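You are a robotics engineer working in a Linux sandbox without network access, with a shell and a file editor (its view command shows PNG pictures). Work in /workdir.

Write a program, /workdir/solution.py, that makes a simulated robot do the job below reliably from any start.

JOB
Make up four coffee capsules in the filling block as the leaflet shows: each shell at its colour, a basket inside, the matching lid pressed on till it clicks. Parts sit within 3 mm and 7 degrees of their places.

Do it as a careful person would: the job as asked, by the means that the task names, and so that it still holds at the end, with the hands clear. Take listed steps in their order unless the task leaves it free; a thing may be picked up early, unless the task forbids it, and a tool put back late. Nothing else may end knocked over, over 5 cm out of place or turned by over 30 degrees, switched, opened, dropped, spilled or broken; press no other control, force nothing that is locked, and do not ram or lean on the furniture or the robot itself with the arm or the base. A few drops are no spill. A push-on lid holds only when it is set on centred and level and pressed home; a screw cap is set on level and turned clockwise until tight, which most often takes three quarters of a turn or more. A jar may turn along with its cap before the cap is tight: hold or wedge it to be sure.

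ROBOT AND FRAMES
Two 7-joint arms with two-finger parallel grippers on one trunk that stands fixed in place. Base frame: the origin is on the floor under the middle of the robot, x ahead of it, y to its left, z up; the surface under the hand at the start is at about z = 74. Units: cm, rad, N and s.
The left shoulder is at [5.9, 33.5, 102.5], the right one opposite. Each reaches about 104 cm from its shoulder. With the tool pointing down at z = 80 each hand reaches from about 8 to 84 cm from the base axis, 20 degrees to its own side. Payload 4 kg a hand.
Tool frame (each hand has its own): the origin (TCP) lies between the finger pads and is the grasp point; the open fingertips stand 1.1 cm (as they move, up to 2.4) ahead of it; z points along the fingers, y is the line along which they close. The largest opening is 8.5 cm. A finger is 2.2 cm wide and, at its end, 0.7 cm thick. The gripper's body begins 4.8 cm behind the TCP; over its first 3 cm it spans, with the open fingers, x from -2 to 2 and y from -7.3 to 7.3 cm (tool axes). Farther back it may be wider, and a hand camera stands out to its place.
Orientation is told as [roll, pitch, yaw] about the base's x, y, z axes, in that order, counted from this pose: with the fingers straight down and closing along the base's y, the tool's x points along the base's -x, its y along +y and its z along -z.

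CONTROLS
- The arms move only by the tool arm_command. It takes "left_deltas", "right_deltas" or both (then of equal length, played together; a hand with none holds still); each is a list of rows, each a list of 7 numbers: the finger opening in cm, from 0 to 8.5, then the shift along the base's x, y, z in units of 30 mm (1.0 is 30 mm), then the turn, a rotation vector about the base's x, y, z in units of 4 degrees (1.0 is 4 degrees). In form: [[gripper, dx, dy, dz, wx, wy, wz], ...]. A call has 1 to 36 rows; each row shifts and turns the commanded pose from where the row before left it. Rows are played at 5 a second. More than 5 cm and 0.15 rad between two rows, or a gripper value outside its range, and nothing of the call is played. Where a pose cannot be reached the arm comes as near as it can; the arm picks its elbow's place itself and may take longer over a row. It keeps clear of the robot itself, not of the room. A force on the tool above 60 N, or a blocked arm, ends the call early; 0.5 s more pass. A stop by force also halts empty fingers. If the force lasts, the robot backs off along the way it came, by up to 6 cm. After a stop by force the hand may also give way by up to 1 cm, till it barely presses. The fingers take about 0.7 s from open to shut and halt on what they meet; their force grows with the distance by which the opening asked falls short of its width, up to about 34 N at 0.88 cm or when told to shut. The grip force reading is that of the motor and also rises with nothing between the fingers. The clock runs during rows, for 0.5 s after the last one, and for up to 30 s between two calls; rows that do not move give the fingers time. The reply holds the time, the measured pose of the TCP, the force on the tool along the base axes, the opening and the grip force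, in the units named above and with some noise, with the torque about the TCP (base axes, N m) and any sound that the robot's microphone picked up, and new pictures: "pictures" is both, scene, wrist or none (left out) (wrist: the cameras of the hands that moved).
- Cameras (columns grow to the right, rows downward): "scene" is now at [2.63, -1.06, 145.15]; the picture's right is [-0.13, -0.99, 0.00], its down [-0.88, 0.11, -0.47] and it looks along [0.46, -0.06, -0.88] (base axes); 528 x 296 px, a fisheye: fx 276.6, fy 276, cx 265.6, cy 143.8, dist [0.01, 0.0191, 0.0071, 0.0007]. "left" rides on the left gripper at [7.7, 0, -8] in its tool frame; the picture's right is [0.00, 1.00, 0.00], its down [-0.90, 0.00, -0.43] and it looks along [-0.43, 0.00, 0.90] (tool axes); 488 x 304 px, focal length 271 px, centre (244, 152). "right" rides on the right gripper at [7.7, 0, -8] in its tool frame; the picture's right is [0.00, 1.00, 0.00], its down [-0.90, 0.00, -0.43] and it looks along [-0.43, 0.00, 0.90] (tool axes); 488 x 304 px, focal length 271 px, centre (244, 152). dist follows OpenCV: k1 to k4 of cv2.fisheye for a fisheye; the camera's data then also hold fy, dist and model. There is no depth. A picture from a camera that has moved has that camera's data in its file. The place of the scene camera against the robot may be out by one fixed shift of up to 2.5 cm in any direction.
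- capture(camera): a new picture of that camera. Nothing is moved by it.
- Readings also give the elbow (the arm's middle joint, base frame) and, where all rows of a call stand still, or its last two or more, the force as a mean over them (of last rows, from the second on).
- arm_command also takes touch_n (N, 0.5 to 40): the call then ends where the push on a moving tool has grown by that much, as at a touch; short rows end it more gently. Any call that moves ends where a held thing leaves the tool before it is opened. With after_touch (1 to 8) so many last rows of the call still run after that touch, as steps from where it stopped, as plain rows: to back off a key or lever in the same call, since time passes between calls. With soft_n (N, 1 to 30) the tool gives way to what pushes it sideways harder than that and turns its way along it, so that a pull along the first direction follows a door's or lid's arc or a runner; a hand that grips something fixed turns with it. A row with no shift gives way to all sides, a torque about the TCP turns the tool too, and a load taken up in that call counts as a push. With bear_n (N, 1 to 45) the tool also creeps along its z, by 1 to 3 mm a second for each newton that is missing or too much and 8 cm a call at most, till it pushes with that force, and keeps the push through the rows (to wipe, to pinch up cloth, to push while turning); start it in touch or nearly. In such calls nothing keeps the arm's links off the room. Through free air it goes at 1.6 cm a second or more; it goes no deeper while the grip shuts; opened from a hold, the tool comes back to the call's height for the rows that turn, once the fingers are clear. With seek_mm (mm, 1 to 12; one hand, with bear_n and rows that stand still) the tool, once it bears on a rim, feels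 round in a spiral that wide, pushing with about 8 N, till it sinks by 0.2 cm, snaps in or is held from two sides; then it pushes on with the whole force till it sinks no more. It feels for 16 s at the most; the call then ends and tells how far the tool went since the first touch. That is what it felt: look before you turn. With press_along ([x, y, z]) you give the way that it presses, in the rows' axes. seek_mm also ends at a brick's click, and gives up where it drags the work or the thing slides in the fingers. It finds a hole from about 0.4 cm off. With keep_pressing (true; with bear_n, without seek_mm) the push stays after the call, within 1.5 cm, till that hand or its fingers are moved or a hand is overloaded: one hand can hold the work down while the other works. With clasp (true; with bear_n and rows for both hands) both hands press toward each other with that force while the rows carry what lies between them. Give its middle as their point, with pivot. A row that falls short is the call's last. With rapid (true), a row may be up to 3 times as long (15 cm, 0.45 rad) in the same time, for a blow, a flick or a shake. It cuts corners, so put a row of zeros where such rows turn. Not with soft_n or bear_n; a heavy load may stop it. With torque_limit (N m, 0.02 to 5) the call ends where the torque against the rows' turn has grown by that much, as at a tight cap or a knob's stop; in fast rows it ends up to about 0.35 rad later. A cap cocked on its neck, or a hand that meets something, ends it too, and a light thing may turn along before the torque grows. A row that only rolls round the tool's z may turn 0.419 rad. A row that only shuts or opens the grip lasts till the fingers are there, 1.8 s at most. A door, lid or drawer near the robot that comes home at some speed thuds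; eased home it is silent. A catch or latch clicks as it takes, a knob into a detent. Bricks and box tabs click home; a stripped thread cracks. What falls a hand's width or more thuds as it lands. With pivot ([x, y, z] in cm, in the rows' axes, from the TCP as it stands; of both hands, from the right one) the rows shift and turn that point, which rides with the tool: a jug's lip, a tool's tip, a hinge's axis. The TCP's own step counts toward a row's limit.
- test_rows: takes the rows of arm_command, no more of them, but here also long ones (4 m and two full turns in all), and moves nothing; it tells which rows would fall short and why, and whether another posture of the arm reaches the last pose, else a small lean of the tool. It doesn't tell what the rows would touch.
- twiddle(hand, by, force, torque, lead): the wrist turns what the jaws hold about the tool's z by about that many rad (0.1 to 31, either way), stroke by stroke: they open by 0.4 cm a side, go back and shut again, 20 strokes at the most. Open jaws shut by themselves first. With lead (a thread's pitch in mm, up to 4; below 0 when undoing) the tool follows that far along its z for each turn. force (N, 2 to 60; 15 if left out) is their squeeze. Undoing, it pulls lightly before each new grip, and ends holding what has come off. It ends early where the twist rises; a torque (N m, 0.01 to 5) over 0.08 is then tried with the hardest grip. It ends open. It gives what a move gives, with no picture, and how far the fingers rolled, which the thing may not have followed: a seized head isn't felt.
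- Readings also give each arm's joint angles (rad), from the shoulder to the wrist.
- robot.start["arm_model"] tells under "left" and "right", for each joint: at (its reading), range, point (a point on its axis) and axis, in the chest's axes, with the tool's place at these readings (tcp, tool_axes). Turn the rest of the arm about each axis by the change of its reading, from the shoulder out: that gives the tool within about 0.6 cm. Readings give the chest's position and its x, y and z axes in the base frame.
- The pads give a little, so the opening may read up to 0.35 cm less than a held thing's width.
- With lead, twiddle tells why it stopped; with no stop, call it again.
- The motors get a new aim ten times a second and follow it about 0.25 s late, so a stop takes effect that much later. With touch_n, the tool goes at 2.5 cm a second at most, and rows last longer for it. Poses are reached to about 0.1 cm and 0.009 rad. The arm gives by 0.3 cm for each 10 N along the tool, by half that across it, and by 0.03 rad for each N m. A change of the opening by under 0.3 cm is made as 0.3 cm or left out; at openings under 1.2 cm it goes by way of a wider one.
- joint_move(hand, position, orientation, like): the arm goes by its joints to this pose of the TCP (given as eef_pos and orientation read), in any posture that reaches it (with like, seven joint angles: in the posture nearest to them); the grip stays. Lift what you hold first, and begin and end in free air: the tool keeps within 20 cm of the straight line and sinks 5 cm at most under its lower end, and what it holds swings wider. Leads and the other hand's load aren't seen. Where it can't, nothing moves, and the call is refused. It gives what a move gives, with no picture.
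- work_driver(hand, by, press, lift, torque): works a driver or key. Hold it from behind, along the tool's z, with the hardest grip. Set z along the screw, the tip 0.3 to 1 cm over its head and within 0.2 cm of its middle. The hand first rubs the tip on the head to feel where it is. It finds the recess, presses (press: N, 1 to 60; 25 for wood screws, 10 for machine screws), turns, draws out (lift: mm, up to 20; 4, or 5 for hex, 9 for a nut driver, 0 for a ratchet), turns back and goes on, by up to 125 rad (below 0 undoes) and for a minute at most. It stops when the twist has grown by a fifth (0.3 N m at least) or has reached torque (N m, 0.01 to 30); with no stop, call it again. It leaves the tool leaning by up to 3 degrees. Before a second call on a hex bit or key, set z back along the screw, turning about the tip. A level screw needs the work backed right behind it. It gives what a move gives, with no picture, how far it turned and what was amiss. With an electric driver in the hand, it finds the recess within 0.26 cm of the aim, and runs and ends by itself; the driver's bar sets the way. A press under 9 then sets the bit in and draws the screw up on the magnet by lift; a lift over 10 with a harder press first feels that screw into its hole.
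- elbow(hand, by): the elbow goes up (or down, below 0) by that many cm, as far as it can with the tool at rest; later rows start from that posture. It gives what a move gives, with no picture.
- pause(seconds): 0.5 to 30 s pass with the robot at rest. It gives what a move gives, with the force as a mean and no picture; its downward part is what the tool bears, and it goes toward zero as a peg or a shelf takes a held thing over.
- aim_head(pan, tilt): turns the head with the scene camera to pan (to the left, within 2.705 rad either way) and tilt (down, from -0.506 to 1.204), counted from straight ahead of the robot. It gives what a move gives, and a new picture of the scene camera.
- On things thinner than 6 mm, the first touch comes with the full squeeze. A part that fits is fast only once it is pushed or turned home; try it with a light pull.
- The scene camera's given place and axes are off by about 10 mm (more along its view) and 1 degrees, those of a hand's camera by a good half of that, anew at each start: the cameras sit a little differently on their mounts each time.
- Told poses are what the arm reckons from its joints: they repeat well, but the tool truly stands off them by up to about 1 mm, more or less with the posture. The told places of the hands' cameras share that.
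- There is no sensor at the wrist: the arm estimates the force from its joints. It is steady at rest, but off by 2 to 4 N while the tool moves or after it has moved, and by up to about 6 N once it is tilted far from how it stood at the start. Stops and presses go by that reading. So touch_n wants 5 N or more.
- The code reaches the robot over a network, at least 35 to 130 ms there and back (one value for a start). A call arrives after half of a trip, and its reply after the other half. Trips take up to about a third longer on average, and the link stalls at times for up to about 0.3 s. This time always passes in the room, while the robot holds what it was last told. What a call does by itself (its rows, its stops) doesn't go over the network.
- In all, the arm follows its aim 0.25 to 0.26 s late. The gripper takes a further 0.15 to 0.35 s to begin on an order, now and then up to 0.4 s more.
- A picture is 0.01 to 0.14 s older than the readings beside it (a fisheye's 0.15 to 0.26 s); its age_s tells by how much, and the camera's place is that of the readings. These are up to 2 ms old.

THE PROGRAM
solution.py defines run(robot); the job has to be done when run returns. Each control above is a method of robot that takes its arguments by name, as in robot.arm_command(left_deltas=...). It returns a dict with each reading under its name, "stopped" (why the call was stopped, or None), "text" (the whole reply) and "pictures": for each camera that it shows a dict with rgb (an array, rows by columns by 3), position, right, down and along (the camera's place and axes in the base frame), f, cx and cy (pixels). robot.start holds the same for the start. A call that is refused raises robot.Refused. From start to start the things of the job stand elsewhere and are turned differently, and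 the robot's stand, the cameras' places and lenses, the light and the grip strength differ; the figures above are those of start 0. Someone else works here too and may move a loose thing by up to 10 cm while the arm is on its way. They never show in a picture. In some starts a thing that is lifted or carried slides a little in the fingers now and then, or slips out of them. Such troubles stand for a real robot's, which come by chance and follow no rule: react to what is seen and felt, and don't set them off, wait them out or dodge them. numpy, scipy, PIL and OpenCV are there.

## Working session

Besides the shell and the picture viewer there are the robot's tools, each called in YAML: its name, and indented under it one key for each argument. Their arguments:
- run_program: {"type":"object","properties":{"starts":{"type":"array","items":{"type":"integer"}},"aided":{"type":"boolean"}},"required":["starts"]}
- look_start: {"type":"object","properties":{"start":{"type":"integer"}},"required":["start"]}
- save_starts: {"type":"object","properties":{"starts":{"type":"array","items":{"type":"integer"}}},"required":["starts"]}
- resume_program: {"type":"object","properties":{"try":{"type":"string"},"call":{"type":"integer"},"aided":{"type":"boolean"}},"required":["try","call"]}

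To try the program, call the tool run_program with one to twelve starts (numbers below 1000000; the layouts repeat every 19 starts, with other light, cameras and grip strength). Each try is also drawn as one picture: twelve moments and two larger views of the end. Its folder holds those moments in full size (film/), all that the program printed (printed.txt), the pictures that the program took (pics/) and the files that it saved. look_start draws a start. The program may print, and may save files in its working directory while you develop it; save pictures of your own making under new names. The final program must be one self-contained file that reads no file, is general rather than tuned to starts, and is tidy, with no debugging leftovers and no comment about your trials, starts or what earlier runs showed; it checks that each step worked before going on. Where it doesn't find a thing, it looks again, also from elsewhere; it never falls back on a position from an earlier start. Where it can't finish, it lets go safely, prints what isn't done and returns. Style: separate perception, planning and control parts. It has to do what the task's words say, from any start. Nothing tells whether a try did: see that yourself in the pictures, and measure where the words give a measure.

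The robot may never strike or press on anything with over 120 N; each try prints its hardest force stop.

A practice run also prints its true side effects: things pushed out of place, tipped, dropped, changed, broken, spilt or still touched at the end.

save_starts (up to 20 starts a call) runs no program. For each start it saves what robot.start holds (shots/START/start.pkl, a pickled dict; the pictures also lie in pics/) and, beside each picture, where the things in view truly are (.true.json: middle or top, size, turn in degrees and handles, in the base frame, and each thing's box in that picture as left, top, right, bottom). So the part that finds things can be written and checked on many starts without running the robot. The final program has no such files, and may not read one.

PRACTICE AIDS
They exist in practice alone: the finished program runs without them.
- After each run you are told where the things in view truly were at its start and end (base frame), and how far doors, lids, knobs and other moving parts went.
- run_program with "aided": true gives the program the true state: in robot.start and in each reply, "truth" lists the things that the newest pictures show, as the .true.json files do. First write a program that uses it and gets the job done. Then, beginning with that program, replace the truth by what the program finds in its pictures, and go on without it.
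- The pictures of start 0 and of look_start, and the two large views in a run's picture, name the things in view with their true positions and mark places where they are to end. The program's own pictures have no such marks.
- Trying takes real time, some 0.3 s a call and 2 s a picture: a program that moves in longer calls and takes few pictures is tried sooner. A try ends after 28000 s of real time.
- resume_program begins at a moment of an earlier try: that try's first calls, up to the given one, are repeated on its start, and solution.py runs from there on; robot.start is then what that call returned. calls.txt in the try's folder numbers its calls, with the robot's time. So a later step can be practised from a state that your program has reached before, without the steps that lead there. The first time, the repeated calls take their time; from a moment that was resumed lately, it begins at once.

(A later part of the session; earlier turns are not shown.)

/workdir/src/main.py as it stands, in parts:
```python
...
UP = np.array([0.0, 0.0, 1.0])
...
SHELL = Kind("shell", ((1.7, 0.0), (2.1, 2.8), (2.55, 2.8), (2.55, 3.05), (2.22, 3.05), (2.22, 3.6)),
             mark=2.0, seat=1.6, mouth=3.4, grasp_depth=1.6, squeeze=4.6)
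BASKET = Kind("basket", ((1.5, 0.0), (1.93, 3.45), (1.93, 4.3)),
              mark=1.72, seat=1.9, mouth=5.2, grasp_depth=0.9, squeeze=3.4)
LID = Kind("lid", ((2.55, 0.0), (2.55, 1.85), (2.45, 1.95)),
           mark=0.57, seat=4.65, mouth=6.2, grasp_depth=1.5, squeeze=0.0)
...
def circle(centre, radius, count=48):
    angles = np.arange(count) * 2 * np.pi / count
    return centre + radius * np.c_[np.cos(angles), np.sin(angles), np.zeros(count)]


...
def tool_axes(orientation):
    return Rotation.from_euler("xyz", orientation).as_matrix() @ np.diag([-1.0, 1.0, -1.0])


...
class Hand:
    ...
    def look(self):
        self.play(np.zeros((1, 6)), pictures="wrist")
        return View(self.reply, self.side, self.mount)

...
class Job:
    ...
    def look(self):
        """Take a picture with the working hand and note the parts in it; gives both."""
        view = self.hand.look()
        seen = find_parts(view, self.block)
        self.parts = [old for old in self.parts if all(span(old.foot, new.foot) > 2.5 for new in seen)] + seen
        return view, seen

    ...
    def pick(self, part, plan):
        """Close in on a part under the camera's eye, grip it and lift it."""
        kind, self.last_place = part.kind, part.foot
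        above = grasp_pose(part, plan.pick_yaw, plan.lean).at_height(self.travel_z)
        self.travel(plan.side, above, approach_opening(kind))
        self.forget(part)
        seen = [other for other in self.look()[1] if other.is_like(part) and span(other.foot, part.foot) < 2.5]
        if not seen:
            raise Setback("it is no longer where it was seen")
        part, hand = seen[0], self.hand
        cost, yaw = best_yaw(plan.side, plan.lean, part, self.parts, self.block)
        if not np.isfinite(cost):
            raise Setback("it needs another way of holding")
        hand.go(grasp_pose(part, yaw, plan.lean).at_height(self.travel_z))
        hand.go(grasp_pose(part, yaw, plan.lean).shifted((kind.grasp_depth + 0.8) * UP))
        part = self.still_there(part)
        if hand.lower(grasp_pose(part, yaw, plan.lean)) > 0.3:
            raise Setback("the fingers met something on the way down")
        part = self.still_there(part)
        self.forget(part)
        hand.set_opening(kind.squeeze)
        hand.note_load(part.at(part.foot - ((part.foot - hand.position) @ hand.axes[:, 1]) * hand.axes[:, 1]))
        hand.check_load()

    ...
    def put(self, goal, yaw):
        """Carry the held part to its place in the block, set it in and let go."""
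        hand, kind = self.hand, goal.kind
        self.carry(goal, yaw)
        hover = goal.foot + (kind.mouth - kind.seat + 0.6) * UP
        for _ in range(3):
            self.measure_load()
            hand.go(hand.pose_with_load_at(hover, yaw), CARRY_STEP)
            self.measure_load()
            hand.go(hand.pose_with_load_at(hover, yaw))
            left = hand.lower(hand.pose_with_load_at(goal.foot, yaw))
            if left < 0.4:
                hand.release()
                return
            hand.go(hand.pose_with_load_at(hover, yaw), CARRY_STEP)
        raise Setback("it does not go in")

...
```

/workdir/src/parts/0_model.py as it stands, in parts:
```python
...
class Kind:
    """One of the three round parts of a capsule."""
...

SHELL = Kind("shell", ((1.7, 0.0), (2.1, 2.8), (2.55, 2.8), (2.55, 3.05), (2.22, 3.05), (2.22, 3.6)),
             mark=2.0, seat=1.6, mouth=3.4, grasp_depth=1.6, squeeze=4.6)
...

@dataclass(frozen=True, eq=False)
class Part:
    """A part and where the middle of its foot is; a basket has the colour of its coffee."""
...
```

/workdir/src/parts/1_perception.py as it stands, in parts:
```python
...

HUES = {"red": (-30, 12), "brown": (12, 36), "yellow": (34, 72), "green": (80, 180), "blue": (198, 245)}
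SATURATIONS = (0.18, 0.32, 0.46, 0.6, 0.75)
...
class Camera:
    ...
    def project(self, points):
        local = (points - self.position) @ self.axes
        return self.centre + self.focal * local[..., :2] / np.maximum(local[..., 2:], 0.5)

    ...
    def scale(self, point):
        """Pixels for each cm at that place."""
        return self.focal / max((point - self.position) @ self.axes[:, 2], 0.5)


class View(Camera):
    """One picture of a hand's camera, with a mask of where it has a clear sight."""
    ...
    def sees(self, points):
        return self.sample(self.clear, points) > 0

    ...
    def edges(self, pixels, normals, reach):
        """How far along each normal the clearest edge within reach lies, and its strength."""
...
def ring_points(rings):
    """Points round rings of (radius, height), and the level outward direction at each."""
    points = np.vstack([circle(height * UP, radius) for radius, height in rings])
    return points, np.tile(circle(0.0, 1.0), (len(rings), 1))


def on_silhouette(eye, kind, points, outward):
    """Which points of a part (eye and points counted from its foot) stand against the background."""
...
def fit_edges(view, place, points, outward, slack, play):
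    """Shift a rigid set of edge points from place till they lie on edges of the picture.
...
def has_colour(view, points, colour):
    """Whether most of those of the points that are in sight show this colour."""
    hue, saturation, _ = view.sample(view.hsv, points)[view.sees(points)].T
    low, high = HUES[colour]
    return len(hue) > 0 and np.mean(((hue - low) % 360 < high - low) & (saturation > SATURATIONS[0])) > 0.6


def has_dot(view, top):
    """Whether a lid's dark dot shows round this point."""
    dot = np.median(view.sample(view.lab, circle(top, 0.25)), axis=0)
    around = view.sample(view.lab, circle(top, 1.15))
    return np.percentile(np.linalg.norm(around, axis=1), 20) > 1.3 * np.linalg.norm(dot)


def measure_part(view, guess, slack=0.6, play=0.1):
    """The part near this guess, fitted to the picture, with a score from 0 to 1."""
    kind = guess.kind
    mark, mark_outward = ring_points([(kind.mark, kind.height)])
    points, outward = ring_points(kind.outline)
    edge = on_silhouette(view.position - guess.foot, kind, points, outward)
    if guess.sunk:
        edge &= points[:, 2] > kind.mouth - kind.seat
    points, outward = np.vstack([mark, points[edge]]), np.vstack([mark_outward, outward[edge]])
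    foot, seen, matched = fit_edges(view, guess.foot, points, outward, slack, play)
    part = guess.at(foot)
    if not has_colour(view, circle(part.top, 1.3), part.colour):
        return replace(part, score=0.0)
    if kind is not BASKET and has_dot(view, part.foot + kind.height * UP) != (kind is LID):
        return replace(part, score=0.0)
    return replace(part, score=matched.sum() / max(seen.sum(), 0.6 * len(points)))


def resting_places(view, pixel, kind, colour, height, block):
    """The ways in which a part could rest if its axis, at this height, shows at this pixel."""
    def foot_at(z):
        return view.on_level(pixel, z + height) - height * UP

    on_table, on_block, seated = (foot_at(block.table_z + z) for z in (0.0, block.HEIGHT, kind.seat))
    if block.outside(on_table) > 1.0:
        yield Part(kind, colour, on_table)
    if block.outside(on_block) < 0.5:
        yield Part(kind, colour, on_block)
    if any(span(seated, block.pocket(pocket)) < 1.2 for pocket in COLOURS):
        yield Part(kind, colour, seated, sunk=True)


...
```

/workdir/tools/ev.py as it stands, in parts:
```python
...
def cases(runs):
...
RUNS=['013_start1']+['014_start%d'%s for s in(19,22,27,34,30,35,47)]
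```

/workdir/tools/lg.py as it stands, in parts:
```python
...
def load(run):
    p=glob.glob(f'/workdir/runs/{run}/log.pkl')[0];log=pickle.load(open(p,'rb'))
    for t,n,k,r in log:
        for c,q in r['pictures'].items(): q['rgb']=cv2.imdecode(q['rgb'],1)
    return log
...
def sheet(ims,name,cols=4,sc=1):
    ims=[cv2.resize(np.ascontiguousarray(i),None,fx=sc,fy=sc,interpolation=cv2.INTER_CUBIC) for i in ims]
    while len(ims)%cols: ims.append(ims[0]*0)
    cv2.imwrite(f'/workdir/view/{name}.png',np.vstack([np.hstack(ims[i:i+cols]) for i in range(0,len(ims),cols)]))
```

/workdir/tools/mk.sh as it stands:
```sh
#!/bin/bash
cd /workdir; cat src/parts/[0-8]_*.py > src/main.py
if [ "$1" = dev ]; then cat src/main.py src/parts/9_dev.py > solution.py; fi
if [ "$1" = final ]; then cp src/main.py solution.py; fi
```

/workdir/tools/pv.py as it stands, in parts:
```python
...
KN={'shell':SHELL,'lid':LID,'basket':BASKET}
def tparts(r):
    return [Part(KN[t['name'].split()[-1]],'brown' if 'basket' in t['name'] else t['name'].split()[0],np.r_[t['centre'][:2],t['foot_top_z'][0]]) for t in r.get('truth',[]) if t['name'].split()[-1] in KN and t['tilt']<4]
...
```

View /workdir/view/a.png

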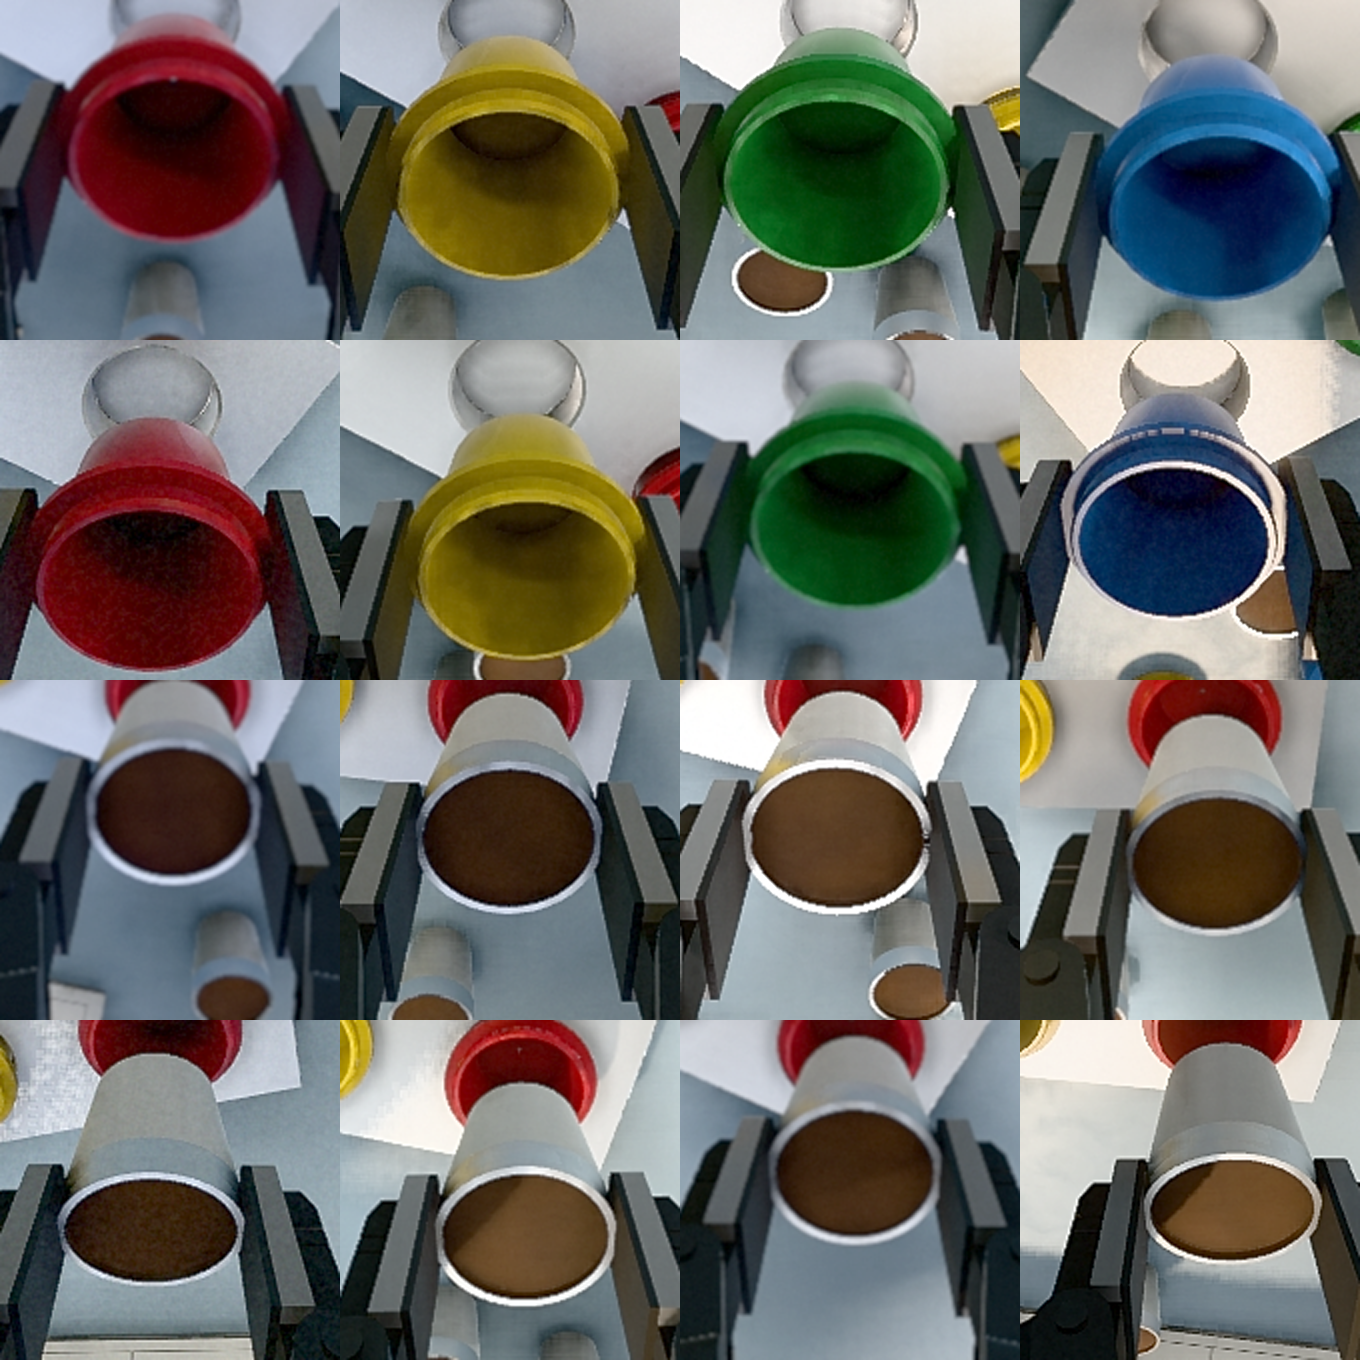

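```bash
cd /workdir/src/parts; python - <<'EOF'
s=open('1_perception.py').read()
s=s.replace('"red": (-30, 12), "brown": (12, 36)','"red": (-30, 14), "brown": (4, 36)')
a=s.index('def measure_part');b=s.index('def resting_places')
s=s[:a]+'''def visible_edges(view, part):
    """Points on the round edges of a part that a picture can show, and their outward directions."""
    kind, eye = part.kind, view.position - part.foot
    mark, mark_outward = ring_points([(kind.mark, kind.height)])
    if kind is SHELL:
        near = mark_outward @ eye > 0
        mark, mark_outward = mark[near], mark_outward[near]
    points, outward = ring_points(kind.outline)
    shown = on_silhouette(eye, kind, points, outward)
    shown &= np.linalg.norm(points[:, None] - mark, axis=2).min(axis=1) > 0.3
    if part.sunk:
        shown &= points[:, 2] > kind.mouth - kind.seat
    return np.vstack([mark, points[shown]]), np.vstack([mark_outward, outward[shown]])


def fit_part(view, guess, slack=0.6, play=0.1):
    """A part of this shape fitted to the edges near the guess, with its score."""
    points, outward = visible_edges(view, guess)
    foot, seen, matched = fit_edges(view, guess.foot, points, outward, slack, play)
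    return replace(guess, foot=foot, score=matched.sum() / max(seen.sum(), 0.6 * len(points)))


def measure_part(view, guess, slack=0.6, play=0.1):
    """As fit_part, but with no score unless the top has the part's colour and look."""
    part = fit_part(view, guess, slack, play)
    genuine = has_colour(view, circle(part.top, 1.3), part.colour) and \\
        (part.kind is BASKET or has_dot(view, part.top) == (part.kind is LID))
    return part if genuine else replace(part, score=0.0)


'''+s[b:]
open('1_perception.py','w').write(s)
EOF
cd /workdir; tools/mk.sh; cat > /tmp/t.py <<'EOF'
import sys;sys.path[:0]=['tools','src']
from ev import *
R=defaultdict(list)
for run,i,t,side,r,m,b in cases(RUNS):
    for who,kn,col,foot,sunk,k in r.get('meas',[]):
        if who not in('still_there','measure_load'):continue
        tp=[p for p in tparts(r) if p.kind.name==kn and np.linalg.norm(p.foot-foot)<1]
        if not tp:continue
        v=View(r,side,m);p=fit_part(v,tp[0],.3,.001)
        pts,o=visible_edges(v,p)
        px=v.project(p.foot+pts);tt=v.project(p.foot+pts+.01*np.cross(UP,o))-px;nn=tt[:,::-1]*[1,-1]/np.linalg.norm(tt,axis=1,keepdims=True)
        ms,st=v.edges(px,nn,.15*v.scale(p.top));sl=((v.project(p.foot+pts+.01*o)-px)*nn).sum(1)/.01
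        eye=(v.position-p.foot)*[1,1,0];az=o@eye/np.linalg.norm(eye);ok=v.sees(p.foot+pts)
        for j in np.flatnonzero(ok):R[kn,(round(np.hypot(*pts[j,:2]),2),pts[j,2]),'near' if az[j]>.6 else 'far' if az[j]<-.6 else 'side'].append((ms[j]/sl[j],st[j]))
        d=p.foot-tp[0].foot;e=eye/np.linalg.norm(eye);R[kn,(0,0),'toward eye'].append((d@e,0))
for k in sorted(R):
    a=np.array(R[k])
    if len(a)>100:print(k[0],np.array(k[1]),k[2],len(a),np.round(np.percentile(a[:,0],[10,25,50,75,90])*100),'str',np.percentile(a[:,1],[10,50]).round())
EOF
python /tmp/t.py
```

```text
basket [0 0] toward eye 126 [-9. -6.  0.  6. 10.] str [0. 0.]
basket [1.5 0. ] near 1777 [-5. -3. -1.  1.  3.] str [3. 9.]
basket [1.5 0. ] side 891 [2. 3. 5. 7. 9.] str [ 4. 11.]
basket [1.72 4.3 ] far 1777 [3. 4. 6. 7. 9.] str [19. 27.]
basket [1.72 4.3 ] near 1777 [0. 1. 2. 3. 4.] str [15. 23.]
basket [1.72 4.3 ] side 1982 [2. 3. 4. 5. 6.] str [14. 23.]
basket [1.93 3.45] side 744 [-14.  -6.  -0.   2.   5.] str [ 4. 12.]
lid [0 0] toward eye 172 [-9. -5.  1.  8. 12.] str [0. 0.]
lid [0.57 1.95] far 2411 [6. 6. 7. 8. 9.] str [14. 20.]
lid [0.57 1.95] near 2434 [-0.  1.  1.  2.  2.] str [14. 20.]
lid [0.57 1.95] side 3387 [1. 2. 3. 4. 5.] str [13. 20.]
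lid [2.45 1.95] far 2342 [-3. -2. -1. -0.  1.] str [13. 23.]
lid [2.45 1.95] side 774 [-4. -3. -2. -1. -0.] str [12. 20.]
lid [2.55 0.  ] near 2434 [-4. -2. -1.  1.  5.] str [ 6. 14.]
lid [2.55 0.  ] side 1083 [-3. -2. -0.  1.  3.] str [ 9. 15.]
lid [2.55 1.85] far 2216 [-3. -2. -0.  1.  2.] str [13. 22.]
lid [2.55 1.85] side 1617 [-11.  -7.  -5.  -3.  -1.] str [10. 19.]
shell [0 0] toward eye 134 [-9. -5. -1.  8. 14.] str [0. 0.]
shell [1.7 0. ] near 1895 [-1.  2.  5.  7.  9.] str [ 5. 10.]
shell [1.7 0. ] side 552 [-10.  -0.   8.  11.  13.] str [ 7. 12.]
shell [2.  3.6] near 1905 [-7. -4. -2. -1.  0.] str [11. 20.]
shell [2.  3.6] side 1116 [-2. -1.  0.  4. 13.] str [ 6. 10.]
shell [2.22 3.6 ] far 1864 [-13.  -7.  -4.  -1.   0.] str [14. 23.]
shell [2.22 3.6 ] side 800 [-11.  -7.  -4.  -0.   2.] str [13. 22.]
shell [2.55 2.8 ] near 929 [-11.  -7.  -4.  -2.  -1.] str [12. 21.]
shell [2.55 2.8 ] side 603 [-7. -5. -2. -0.  2.] str [11. 21.]
shell [2.55 3.05] side 1303 [-3. -2. -1.  0.  2.] str [12. 21.]
```

```bash
cd /workdir/src/parts; python - <<'EOF'
s=open('0_model.py').read()
a=s.index('SHELL = Kind');b=s.index('@dataclass(frozen=True, eq=False)\nclass Part')
s=s[:a]+'''SHELL = Kind("shell", ((1.78, 0.0), (2.1, 2.87), (2.54, 2.87), (2.54, 3.05), (2.2, 3.05), (2.2, 3.6)),
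             mark=2.0, seat=1.6, mouth=3.4, grasp_depth=1.6, squeeze=4.6)
BASKET = Kind("basket", ((1.52, 0.0), (1.93, 3.45), (1.93, 4.32)),
              mark=1.76, seat=1.9, mouth=5.2, grasp_depth=0.9, squeeze=3.4)
LID = Kind("lid", ((2.55, 0.0), (2.5, 1.9), (2.4, 2.0)),
           mark=0.6, seat=4.65, mouth=6.2, grasp_depth=1.5, squeeze=0.0)


'''+s[b:]
open('0_model.py','w').write(s)
EOF
cd /workdir; tools/mk.sh; python /tmp/t.py; cat > tools/ev1.py <<'EOF'
import sys;sys.path[:0]=['tools','src']
from ev import *
R=defaultdict(list);bad=[]
for run,i,t,side,r,m,b in cases(sys.argv[1:] or RUNS):
    for who,kn,col,foot,sunk,k in r.get('meas',[]):
        tp=[p for p in tparts(r) if p.kind.name==kn and np.linalg.norm(p.foot-foot)<1]
        v=View(r,side,m);g=Part(KN[kn],col,foot+np.random.RandomState(i).randn(3)*[.12,.12,.05],sunk)
        p=(fit_part if who=='measure_load' else measure_part)(v,g,**k)
        if not tp: R[who,kn,'absent'].append([p.score,0,0,0]);continue
        d=p.foot-tp[0].foot;e=(v.position-p.foot)*[1,1,0];e/=np.linalg.norm(e)
        R[who,kn,'there'].append([p.score,d@e,np.cross(e,d)[2],d[2]])
        if p.score<.66 or np.hypot(*d[:2])>.3:bad.append((run,i,t,round(p.score,2),round(fit_part(v,g,**k).score,2),d))
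for k in sorted(R):
    a=np.array(R[k]);print(k,len(a),'score',np.percentile(a[:,0],[0,5,50,95,100]),'mean',a[:,1:].mean(0),'sd',a[:,1:].std(0))
for x in bad[:25]:print(*x)
EOF
python tools/ev1.py
```

```text
basket [0 0] toward eye 126 [-9. -6. -1.  5.  9.] str [0. 0.]
basket [1.52 0.  ] near 1777 [-8. -4. -2.  0.  2.] str [3. 9.]
basket [1.52 0.  ] side 905 [0. 2. 4. 6. 8.] str [ 4. 11.]
basket [1.76 4.32] far 1777 [-3. -2. -1.  0.  1.] str [19. 27.]
basket [1.76 4.32] near 1777 [-1. -1. -0.  0.  1.] str [15. 23.]
basket [1.76 4.32] side 1853 [-1. -1. -0.  0.  1.] str [15. 24.]
basket [1.93 3.45] side 740 [-14.  -6.  -0.   2.   4.] str [ 4. 12.]
lid [0 0] toward eye 172 [-8. -4.  2.  9. 13.] str [0. 0.]
lid [0.6 2. ] far 2409 [-0.  0.  1.  1.  2.] str [14. 20.]
lid [0.6 2. ] near 2435 [-0.  0.  1.  2.  2.] str [14. 20.]
lid [0.6 2. ] side 3384 [-1. -1. -0.  0.  1.] str [13. 20.]
lid [2.4 2. ] far 2339 [-3. -2. -1.  0.  1.] str [13. 22.]
lid [2.4 2. ] side 790 [-2. -1. -0.  1.  1.] str [12. 20.]
lid [2.5 1.9] far 2215 [-2. -1. -0.  1.  2.] str [13. 22.]
lid [2.5 1.9] side 1633 [-7. -5. -3. -1.  2.] str [10. 19.]
lid [2.55 0.  ] near 2435 [-5. -3. -2.  0.  5.] str [ 6. 14.]
lid [2.55 0.  ] side 1144 [-4. -2. -1.  1.  3.] str [ 9. 15.]
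shell [0 0] toward eye 134 [-11.  -7.  -4.   6.  12.] str [0. 0.]
shell [1.78 0.  ] near 1900 [-4. -2. -0.  1.  2.] str [5. 9.]
shell [1.78 0.  ] side 717 [-5.  1.  3.  4.  7.] str [ 7. 13.]
shell [2.  3.6] near 1900 [-2. -1. -1. -0.  1.] str [12. 20.]
shell [2.  3.6] side 1122 [-2. -1.  0.  9. 12.] str [ 6. 10.]
shell [2.2 3.6] far 1857 [-12.  -6.  -3.  -1.  -0.] str [14. 24.]
shell [2.2 3.6] side 785 [-9. -7. -4. -1.  2.] str [13. 22.]
shell [2.54 2.87] near 810 [-4. -2. -0.  1.  3.] str [13. 22.]
shell [2.54 2.87] side 674 [-4. -2. -0.  2.  3.] str [11. 21.]
shell [2.54 3.05] side 1393 [-2. -1.  0.  1.  2.] str [12. 21.]
('in_place', 'basket', 'absent') 77 score [0. 0. 0. 0. 0.] mean [0. 0. 0.] sd [0. 0. 0.]
('in_place', 'basket', 'there') 62 score [0.83 0.86 0.88 0.95 0.96] mean [ 0.    0.02 -0.01] sd [0.09 0.05 0.04]
('in_place', 'lid', 'absent') 67 score [0. 0. 0. 0. 0.] mean [0. 0. 0.] sd [0. 0. 0.]
('in_place', 'lid', 'there') 31 score [0.88 0.89 0.96 0.98 1.  ] mean [-0.04  0.03 -0.12] sd [0.09 0.04 0.05]
('in_place', 'shell', 'absent') 34 score [0. 0. 0. 0. 0.] mean [0. 0. 0.] sd [0. 0. 0.]
('in_place', 'shell', 'there') 65 score [0.   0.   0.89 1.   1.  ] mean [0.   0.03 0.02] sd [0.08 0.05 0.04]
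('measure_load', 'basket', 'there') 62 score [0.89 0.91 0.95 0.97 0.98] mean [-0.02  0.02 -0.01] sd [0.07 0.05 0.04]
('measure_load', 'lid', 'there') 98 score [0.92 0.95 0.98 1.   1.  ] mean [-0.01  0.02 -0.03] sd [0.08 0.05 0.03]
('measure_load', 'shell', 'absent') 2 score [0.57 0.57 0.59 0.62 0.62] mean [0. 0. 0.] sd [0. 0. 0.]
('measure_load', 'shell', 'there') 68 score [0.57 0.7  0.87 0.92 0.97] mean [-0.08  0.02 -0.08] sd [0.08 0.04 0.06]
('still_there', 'basket', 'there') 64 score [0.71 0.74 0.83 0.91 0.94] mean [-0.01  0.02 -0.01] sd [0.08 0.04 0.05]
('still_there', 'lid', 'there') 74 score [0.   0.   0.93 0.98 1.  ] mean [ 0.01  0.03 -0.02] sd [0.08 0.05 0.03]
('still_there', 'shell', 'absent') 1 score [0. 0. 0. 0. 0.] mean [0. 0. 0.] sd [0. 0. 0.]
('still_there', 'shell', 'there') 66 score [0.   0.   0.89 0.95 0.97] mean [-0.01  0.03 -0.02] sd [0.09 0.05 0.03]
013_start1 54 red shell pick/still_there/look 0.0 0.92 [-0.02  0.01 -0.  ]
013_start1 70 red shell look_at_pocket/look/look 0.0 0.99 [0.03 0.   0.04]
013_start1 138 red basket look_at_pocket/look/look 0.0 1.0 [ 0.02 -0.    0.07]
014_start19 55 red shell pick/still_there/look 0.0 0.94 [-0.07 -0.04 -0.06]
014_start19 70 red shell look_at_pocket/look/look 0.0 0.97 [-0.07 -0.09  0.02]
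014_start19 100 green shell pick/still_there/look 0.0 0.81 [-0.14 -0.06  0.04]
014_start19 116 green shell look_at_pocket/look/look 0.0 0.96 [-0.07 -0.03  0.05]
014_start19 146 red basket look_at_pocket/look/look 0.0 0.99 [-0.08 -0.1   0.03]
014_start19 168 yellow basket look_at_pocket/look/look 0.0 0.95 [-0.1  -0.09  0.05]
014_start19 213 blue basket look_at_pocket/look/look 0.0 0.98 [-0.14 -0.02  0.09]
014_start22 55 red shell pick/still_there/look 0.0 0.86 [ 0.08  0.04 -0.07]
014_start22 106 green shell pick/still_there/look 0.0 0.87 [0.1  0.05 0.01]
014_start22 191 green basket look_at_pocket/look/look 0.0 0.99 [ 0.06 -0.12  0.01]
014_start22 340 green lid pick/still_there/look 0.0 0.84 [ 0.01 -0.1  -0.07]
014_start34 72 red shell look_at_pocket/look/look 0.0 0.94 [ 0.11 -0.08 -0.06]
014_start34 115 green shell look_at_pocket/look/look 0.0 0.93 [ 0.05 -0.09  0.03]
014_start34 183 green basket look_at_pocket/look/look 0.0 0.94 [-0.13 -0.09 -0.01]
014_start34 205 blue basket look_at_pocket/look/look 0.0 0.97 [-0.13 -0.04  0.01]
014_start30 71 red shell look_at_pocket/look/look 0.0 0.91 [-0.06 -0.11  0.  ]
014_start30 114 green shell pick/still_there/look 0.0 0.92 [-0.09 -0.05 -0.03]
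014_start30 151 blue shell put/measure_load/look 0.57 0.57 [-0.02 -0.02 -0.09]
014_start30 153 blue shell put/measure_load/look 0.58 0.58 [ 0.11  0.05 -0.16]
014_start30 161 red basket look_at_pocket/look/look 0.0 0.91 [-0.06 -0.09 -0.02]
014_start30 183 yellow basket look_at_pocket/look/look 0.0 0.87 [-0.14 -0.11  0.07]
014_start30 205 green basket look_at_pocket/look/look 0.0 0.93 [-0.06 -0.04  0.03]
```

```bash
cd /workdir; cat > /tmp/t2.py <<'EOF'
import sys,glob,pickle;sys.path[:0]=['tools','src']
import numpy as np
from main import *
np.set_printoptions(precision=2,suppress=True,linewidth=200)
for f in sorted(glob.glob('runs/01[34]*/log.pkl')):
    L=pickle.load(open(f,'rb'));ref=None
    for i,(t,n,k,r) in enumerate(L):
        for who,kn,col,foot,sunk,kk in r.get('meas',[]):
            s=list(r['pictures'])[-1];c=[o for o in r['truth'] if kn in o['name'] and np.linalg.norm(np.array(o['centre'])-foot)<3.5]
            if not c:continue
            o=c[0];rel=(np.array(o['centre'])-r[s+'_eef_pos'])@tool_axes(r[s+'_orientation'])
            if who=='still_there':ref=rel
            if who=='measure_load':
                if np.hypot(*(rel-ref)[[0,2]])>.22 or o['tilt']>1:print(f[5:16],i,t,rel-ref,'tilt',o['tilt'])
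                ref=rel
            if who=='in_place' and o['tilt']>1:print(f[5:16],i,t,'seated tilt',o['tilt'],o['centre'])
EOF
python /tmp/t2.py; grep -v '^    P' runs/014_start30/trace.txt | grep -A1 'blue shell' | grep -v '^--' | sed -n 14,36p | cut -c1-190
```

```text
013_start1/ 238 red lid put/measure_load/look [-0.02  0.02 -0.65] tilt 0
013_start1/ 308 green lid put/measure_load/look [ 0.06 -0.14  0.33] tilt 1
013_start1/ 344 blue lid put/measure_load/look [ 0.05 -0.27  0.32] tilt 0
014_start19 136 blue shell put/measure_load/look [ 0.17 -0.06 -0.05] tilt 9
014_start19 138 blue shell put/measure_load/look [-0.    0.04 -0.07] tilt 9
014_start19 275 yellow lid put/measure_load/look [0.13 0.07 0.39] tilt 0
014_start19 303 green lid put/measure_load/look [-0.01 -0.01  0.32] tilt 0
014_start19 331 blue lid put/measure_load/look [ 0.04 -0.2   0.3 ] tilt 0
014_start22 91 yellow shell put/measure_load/look [0.09 0.04 0.46] tilt 0
014_start22 180 yellow basket put/measure_load/look [-0.01 -0.04  0.32] tilt 0
014_start22 278 yellow lid put/measure_load/look [-0.03 -0.04  0.33] tilt 1
014_start22 318 green lid put/measure_load/look [ 0.06 -0.12  0.33] tilt 0
014_start27 281 yellow lid put/measure_load/look [ 0.07 -0.14  0.34] tilt 1
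014_start27 309 green lid put/measure_load/look [-0.02 -0.23  0.36] tilt 1
014_start30 151 blue shell put/measure_load/look [ 0.01 -0.    0.02] tilt 2
014_start30 153 blue shell put/measure_load/look [-0.03 -0.01  0.01] tilt 2
014_start30 296 yellow lid put/measure_load/look [ 0.13 -0.14  0.39] tilt 0
014_start34 268 yellow lid put/measure_load/look [-0.04 -0.1   0.31] tilt 0
014_start34 308 green lid put/measure_load/look [-0.02 -0.11  0.39] tilt 0
014_start35 318 green lid put/measure_load/look [ 0.   -0.11  0.33] tilt 0
014_start35 347 blue lid put/measure_load/look [ 0.02 -0.04  0.32] tilt 0
014_start47 743 green lid put/measure_load/look [ 0.02 -0.14  0.33] tilt 1
140 221.9 blue shell put/carry/go l [56.34, 48.47, 85.44] [-0.002, 0.002, 0.791] F [-1.8, -0.4, 0.7] gap 4.96 14.8  
141 223.1 blue shell put/carry/go l [59.63, 48.15, 85.4] [0.007, -0.002, 1.007] F [-0.8, -0.6, 0.8] gap 4.96 15.2  
142 230.8 blue shell put/carry/go l [56.77, 2.18, 85.39] [0.002, 0.002, 0.421] F [-2.1, 1.1, -0.3] gap 4.96 15.0  
143 232.4 blue shell put/carry/go l [56.33, -4.23, 85.41] [0.002, 0.002, 0.333] F [-1.6, -0.3, 1.1] gap 4.96 14.4  
144 234.2 blue shell put/carry/go l [48.56, -3.81, 85.46] [0.002, 0.0, 0.494] F [-0.3, 0.4, -0.5] gap 4.96 14.7  
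145 234.9 blue shell put/measure_load/look l [48.69, -3.8, 85.43] [0.002, 0.0, 0.494] F [0.0, -0.5, -0.4] gap 4.96 15.3  
    M measure_load shell score 0.54 moved [-0.15 -0.2   0.08] err [-0.13 -0.23  0.09]
146 236.1 blue shell put/go l [48.66, -3.86, 81.97] [0.002, 0.0, 0.494] F [-1.3, -0.6, 0.4] gap 4.96 14.7  
147 236.9 blue shell put/measure_load/look l [48.66, -3.85, 81.96] [0.002, 0.0, 0.494] F [-1.0, -0.5, 0.5] gap 4.96 14.9  
    M measure_load shell score 0.42 moved [-0.14 -0.23  0.15] err [-0.17 -0.18  0.08]
148 237.7 blue shell put/go l [48.67, -3.78, 81.87] [0.002, 0.0, 0.494] F [-1.0, -0.8, 0.7] gap 4.96 14.7  
149 239.3 blue shell put/lower l [48.8, -3.74, 81.27] [0.002, -0.002, 0.494] F [0.9, -0.2, 1.4] gap 4.96 15.0 stopped in row 5 (left hand): the force on the tool changed by as much 
150 240.1 blue shell put/go l [48.74, -3.53, 81.98] [0.002, 0.002, 0.494] F [0.1, -1.2, 0.7] gap 4.96 15.2  
151 240.8 blue shell put/measure_load/look l [48.77, -3.54, 81.98] [0.002, 0.0, 0.494] F [0.0, -1.1, 0.6] gap 4.96 15.4  
    M measure_load shell score 0.58 moved [ 0.04 -0.01 -0.17] err [ 0.05 -0.   -0.05]
152 241.7 blue shell put/go l [48.74, -3.54, 82.09] [0.002, 0.0, 0.494] F [0.3, -1.2, 0.4] gap 4.96 14.7  
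153 242.4 blue shell put/measure_load/look l [48.74, -3.54, 82.09] [0.002, 0.0, 0.494] F [0.4, -1.4, 0.6] gap 4.96 14.9  
    M measure_load shell score 0.57 moved [ 0.09  0.02 -0.06] err [ 0.06  0.02 -0.05]
154 243.2 blue shell put/go l [48.74, -3.54, 82.08] [0.002, 0.0, 0.494] F [0.4, -1.4, 0.7] gap 4.96 15.2  
155 245.6 blue shell put/lower l [48.88, -3.48, 79.69] [0.0, -0.002, 0.494] F [1.9, -1.2, 2.3] gap 4.96 15.2  
156 247.2 blue shell put/release/set_opening l [48.74, -3.56, 79.67] [0.0, -0.002, 0.494] F [-0.7, -1.0, 1.7] gap 6.16 0.0  
157 248.3 blue shell travel/rise/go l [48.76, -3.53, 85.97] [-0.001, -0.002, 0.496] F [-1.5, 0.3, 1.4] gap 6.16 0.0  
158 249.6 blue shell look_at_pocket/travel/go l [48.87, -3.48, 85.98] [-0.001, -0.002, 0.496] F [-1.6, 0.0, 1.7] gap 6.55 0.0  
```

```bash
cd /workdir; cat > /tmp/t2.py <<'EOF'
import sys;sys.path[:0]=['tools','src']
from ev import *
ims=[]
def crop(r,side,m,t):
    v=View(r,side,m);c=np.array(t['centre']);q=v.project(c);s=v.scale(c)
    if not v.sees(circle(c,2.5)).all() or s<7.5:return
    k=200/(10*s);im=cv2.warpAffine(r['pictures'][side]['rgb'][:,:,::-1],np.array([[k,0,100-k*q[0]],[0,k,100-k*q[1]]]),(200,200),flags=cv2.INTER_CUBIC)
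    cv2.putText(im,'%d t%d'%(s,t['tilt']),(3,14),0,.5,(255,255,255));ims.append(im);return 1
n=0
for run,i,t,side,r,m,b in cases(['014_start47']):
    for o in r['truth']:
        if o.get('tilt',0)>30 and n<8 and i%3==0:n+=crop(r,side,m,o) or 0;last=o
print(last)
for t,n,k,r in load('011_start0'):
    for o in r.get('truth',[]):
        if o.get('tilt',0)>30 and r['pictures'] and len(ims)<16:crop(r,list(r['pictures'])[-1],np.zeros(6),o)
sheet(ims,'a',6,1)
EOF
python /tmp/t2.py
```

```text
{'name': 'filled coffee basket', 'centre': [73.3, -12.0, 75.8], 'size': [3.9, 3.9, 4.3], 'yaw': 0.0, 'tilt': 84, 'foot_top_z': [73.1, 78.5]}
```

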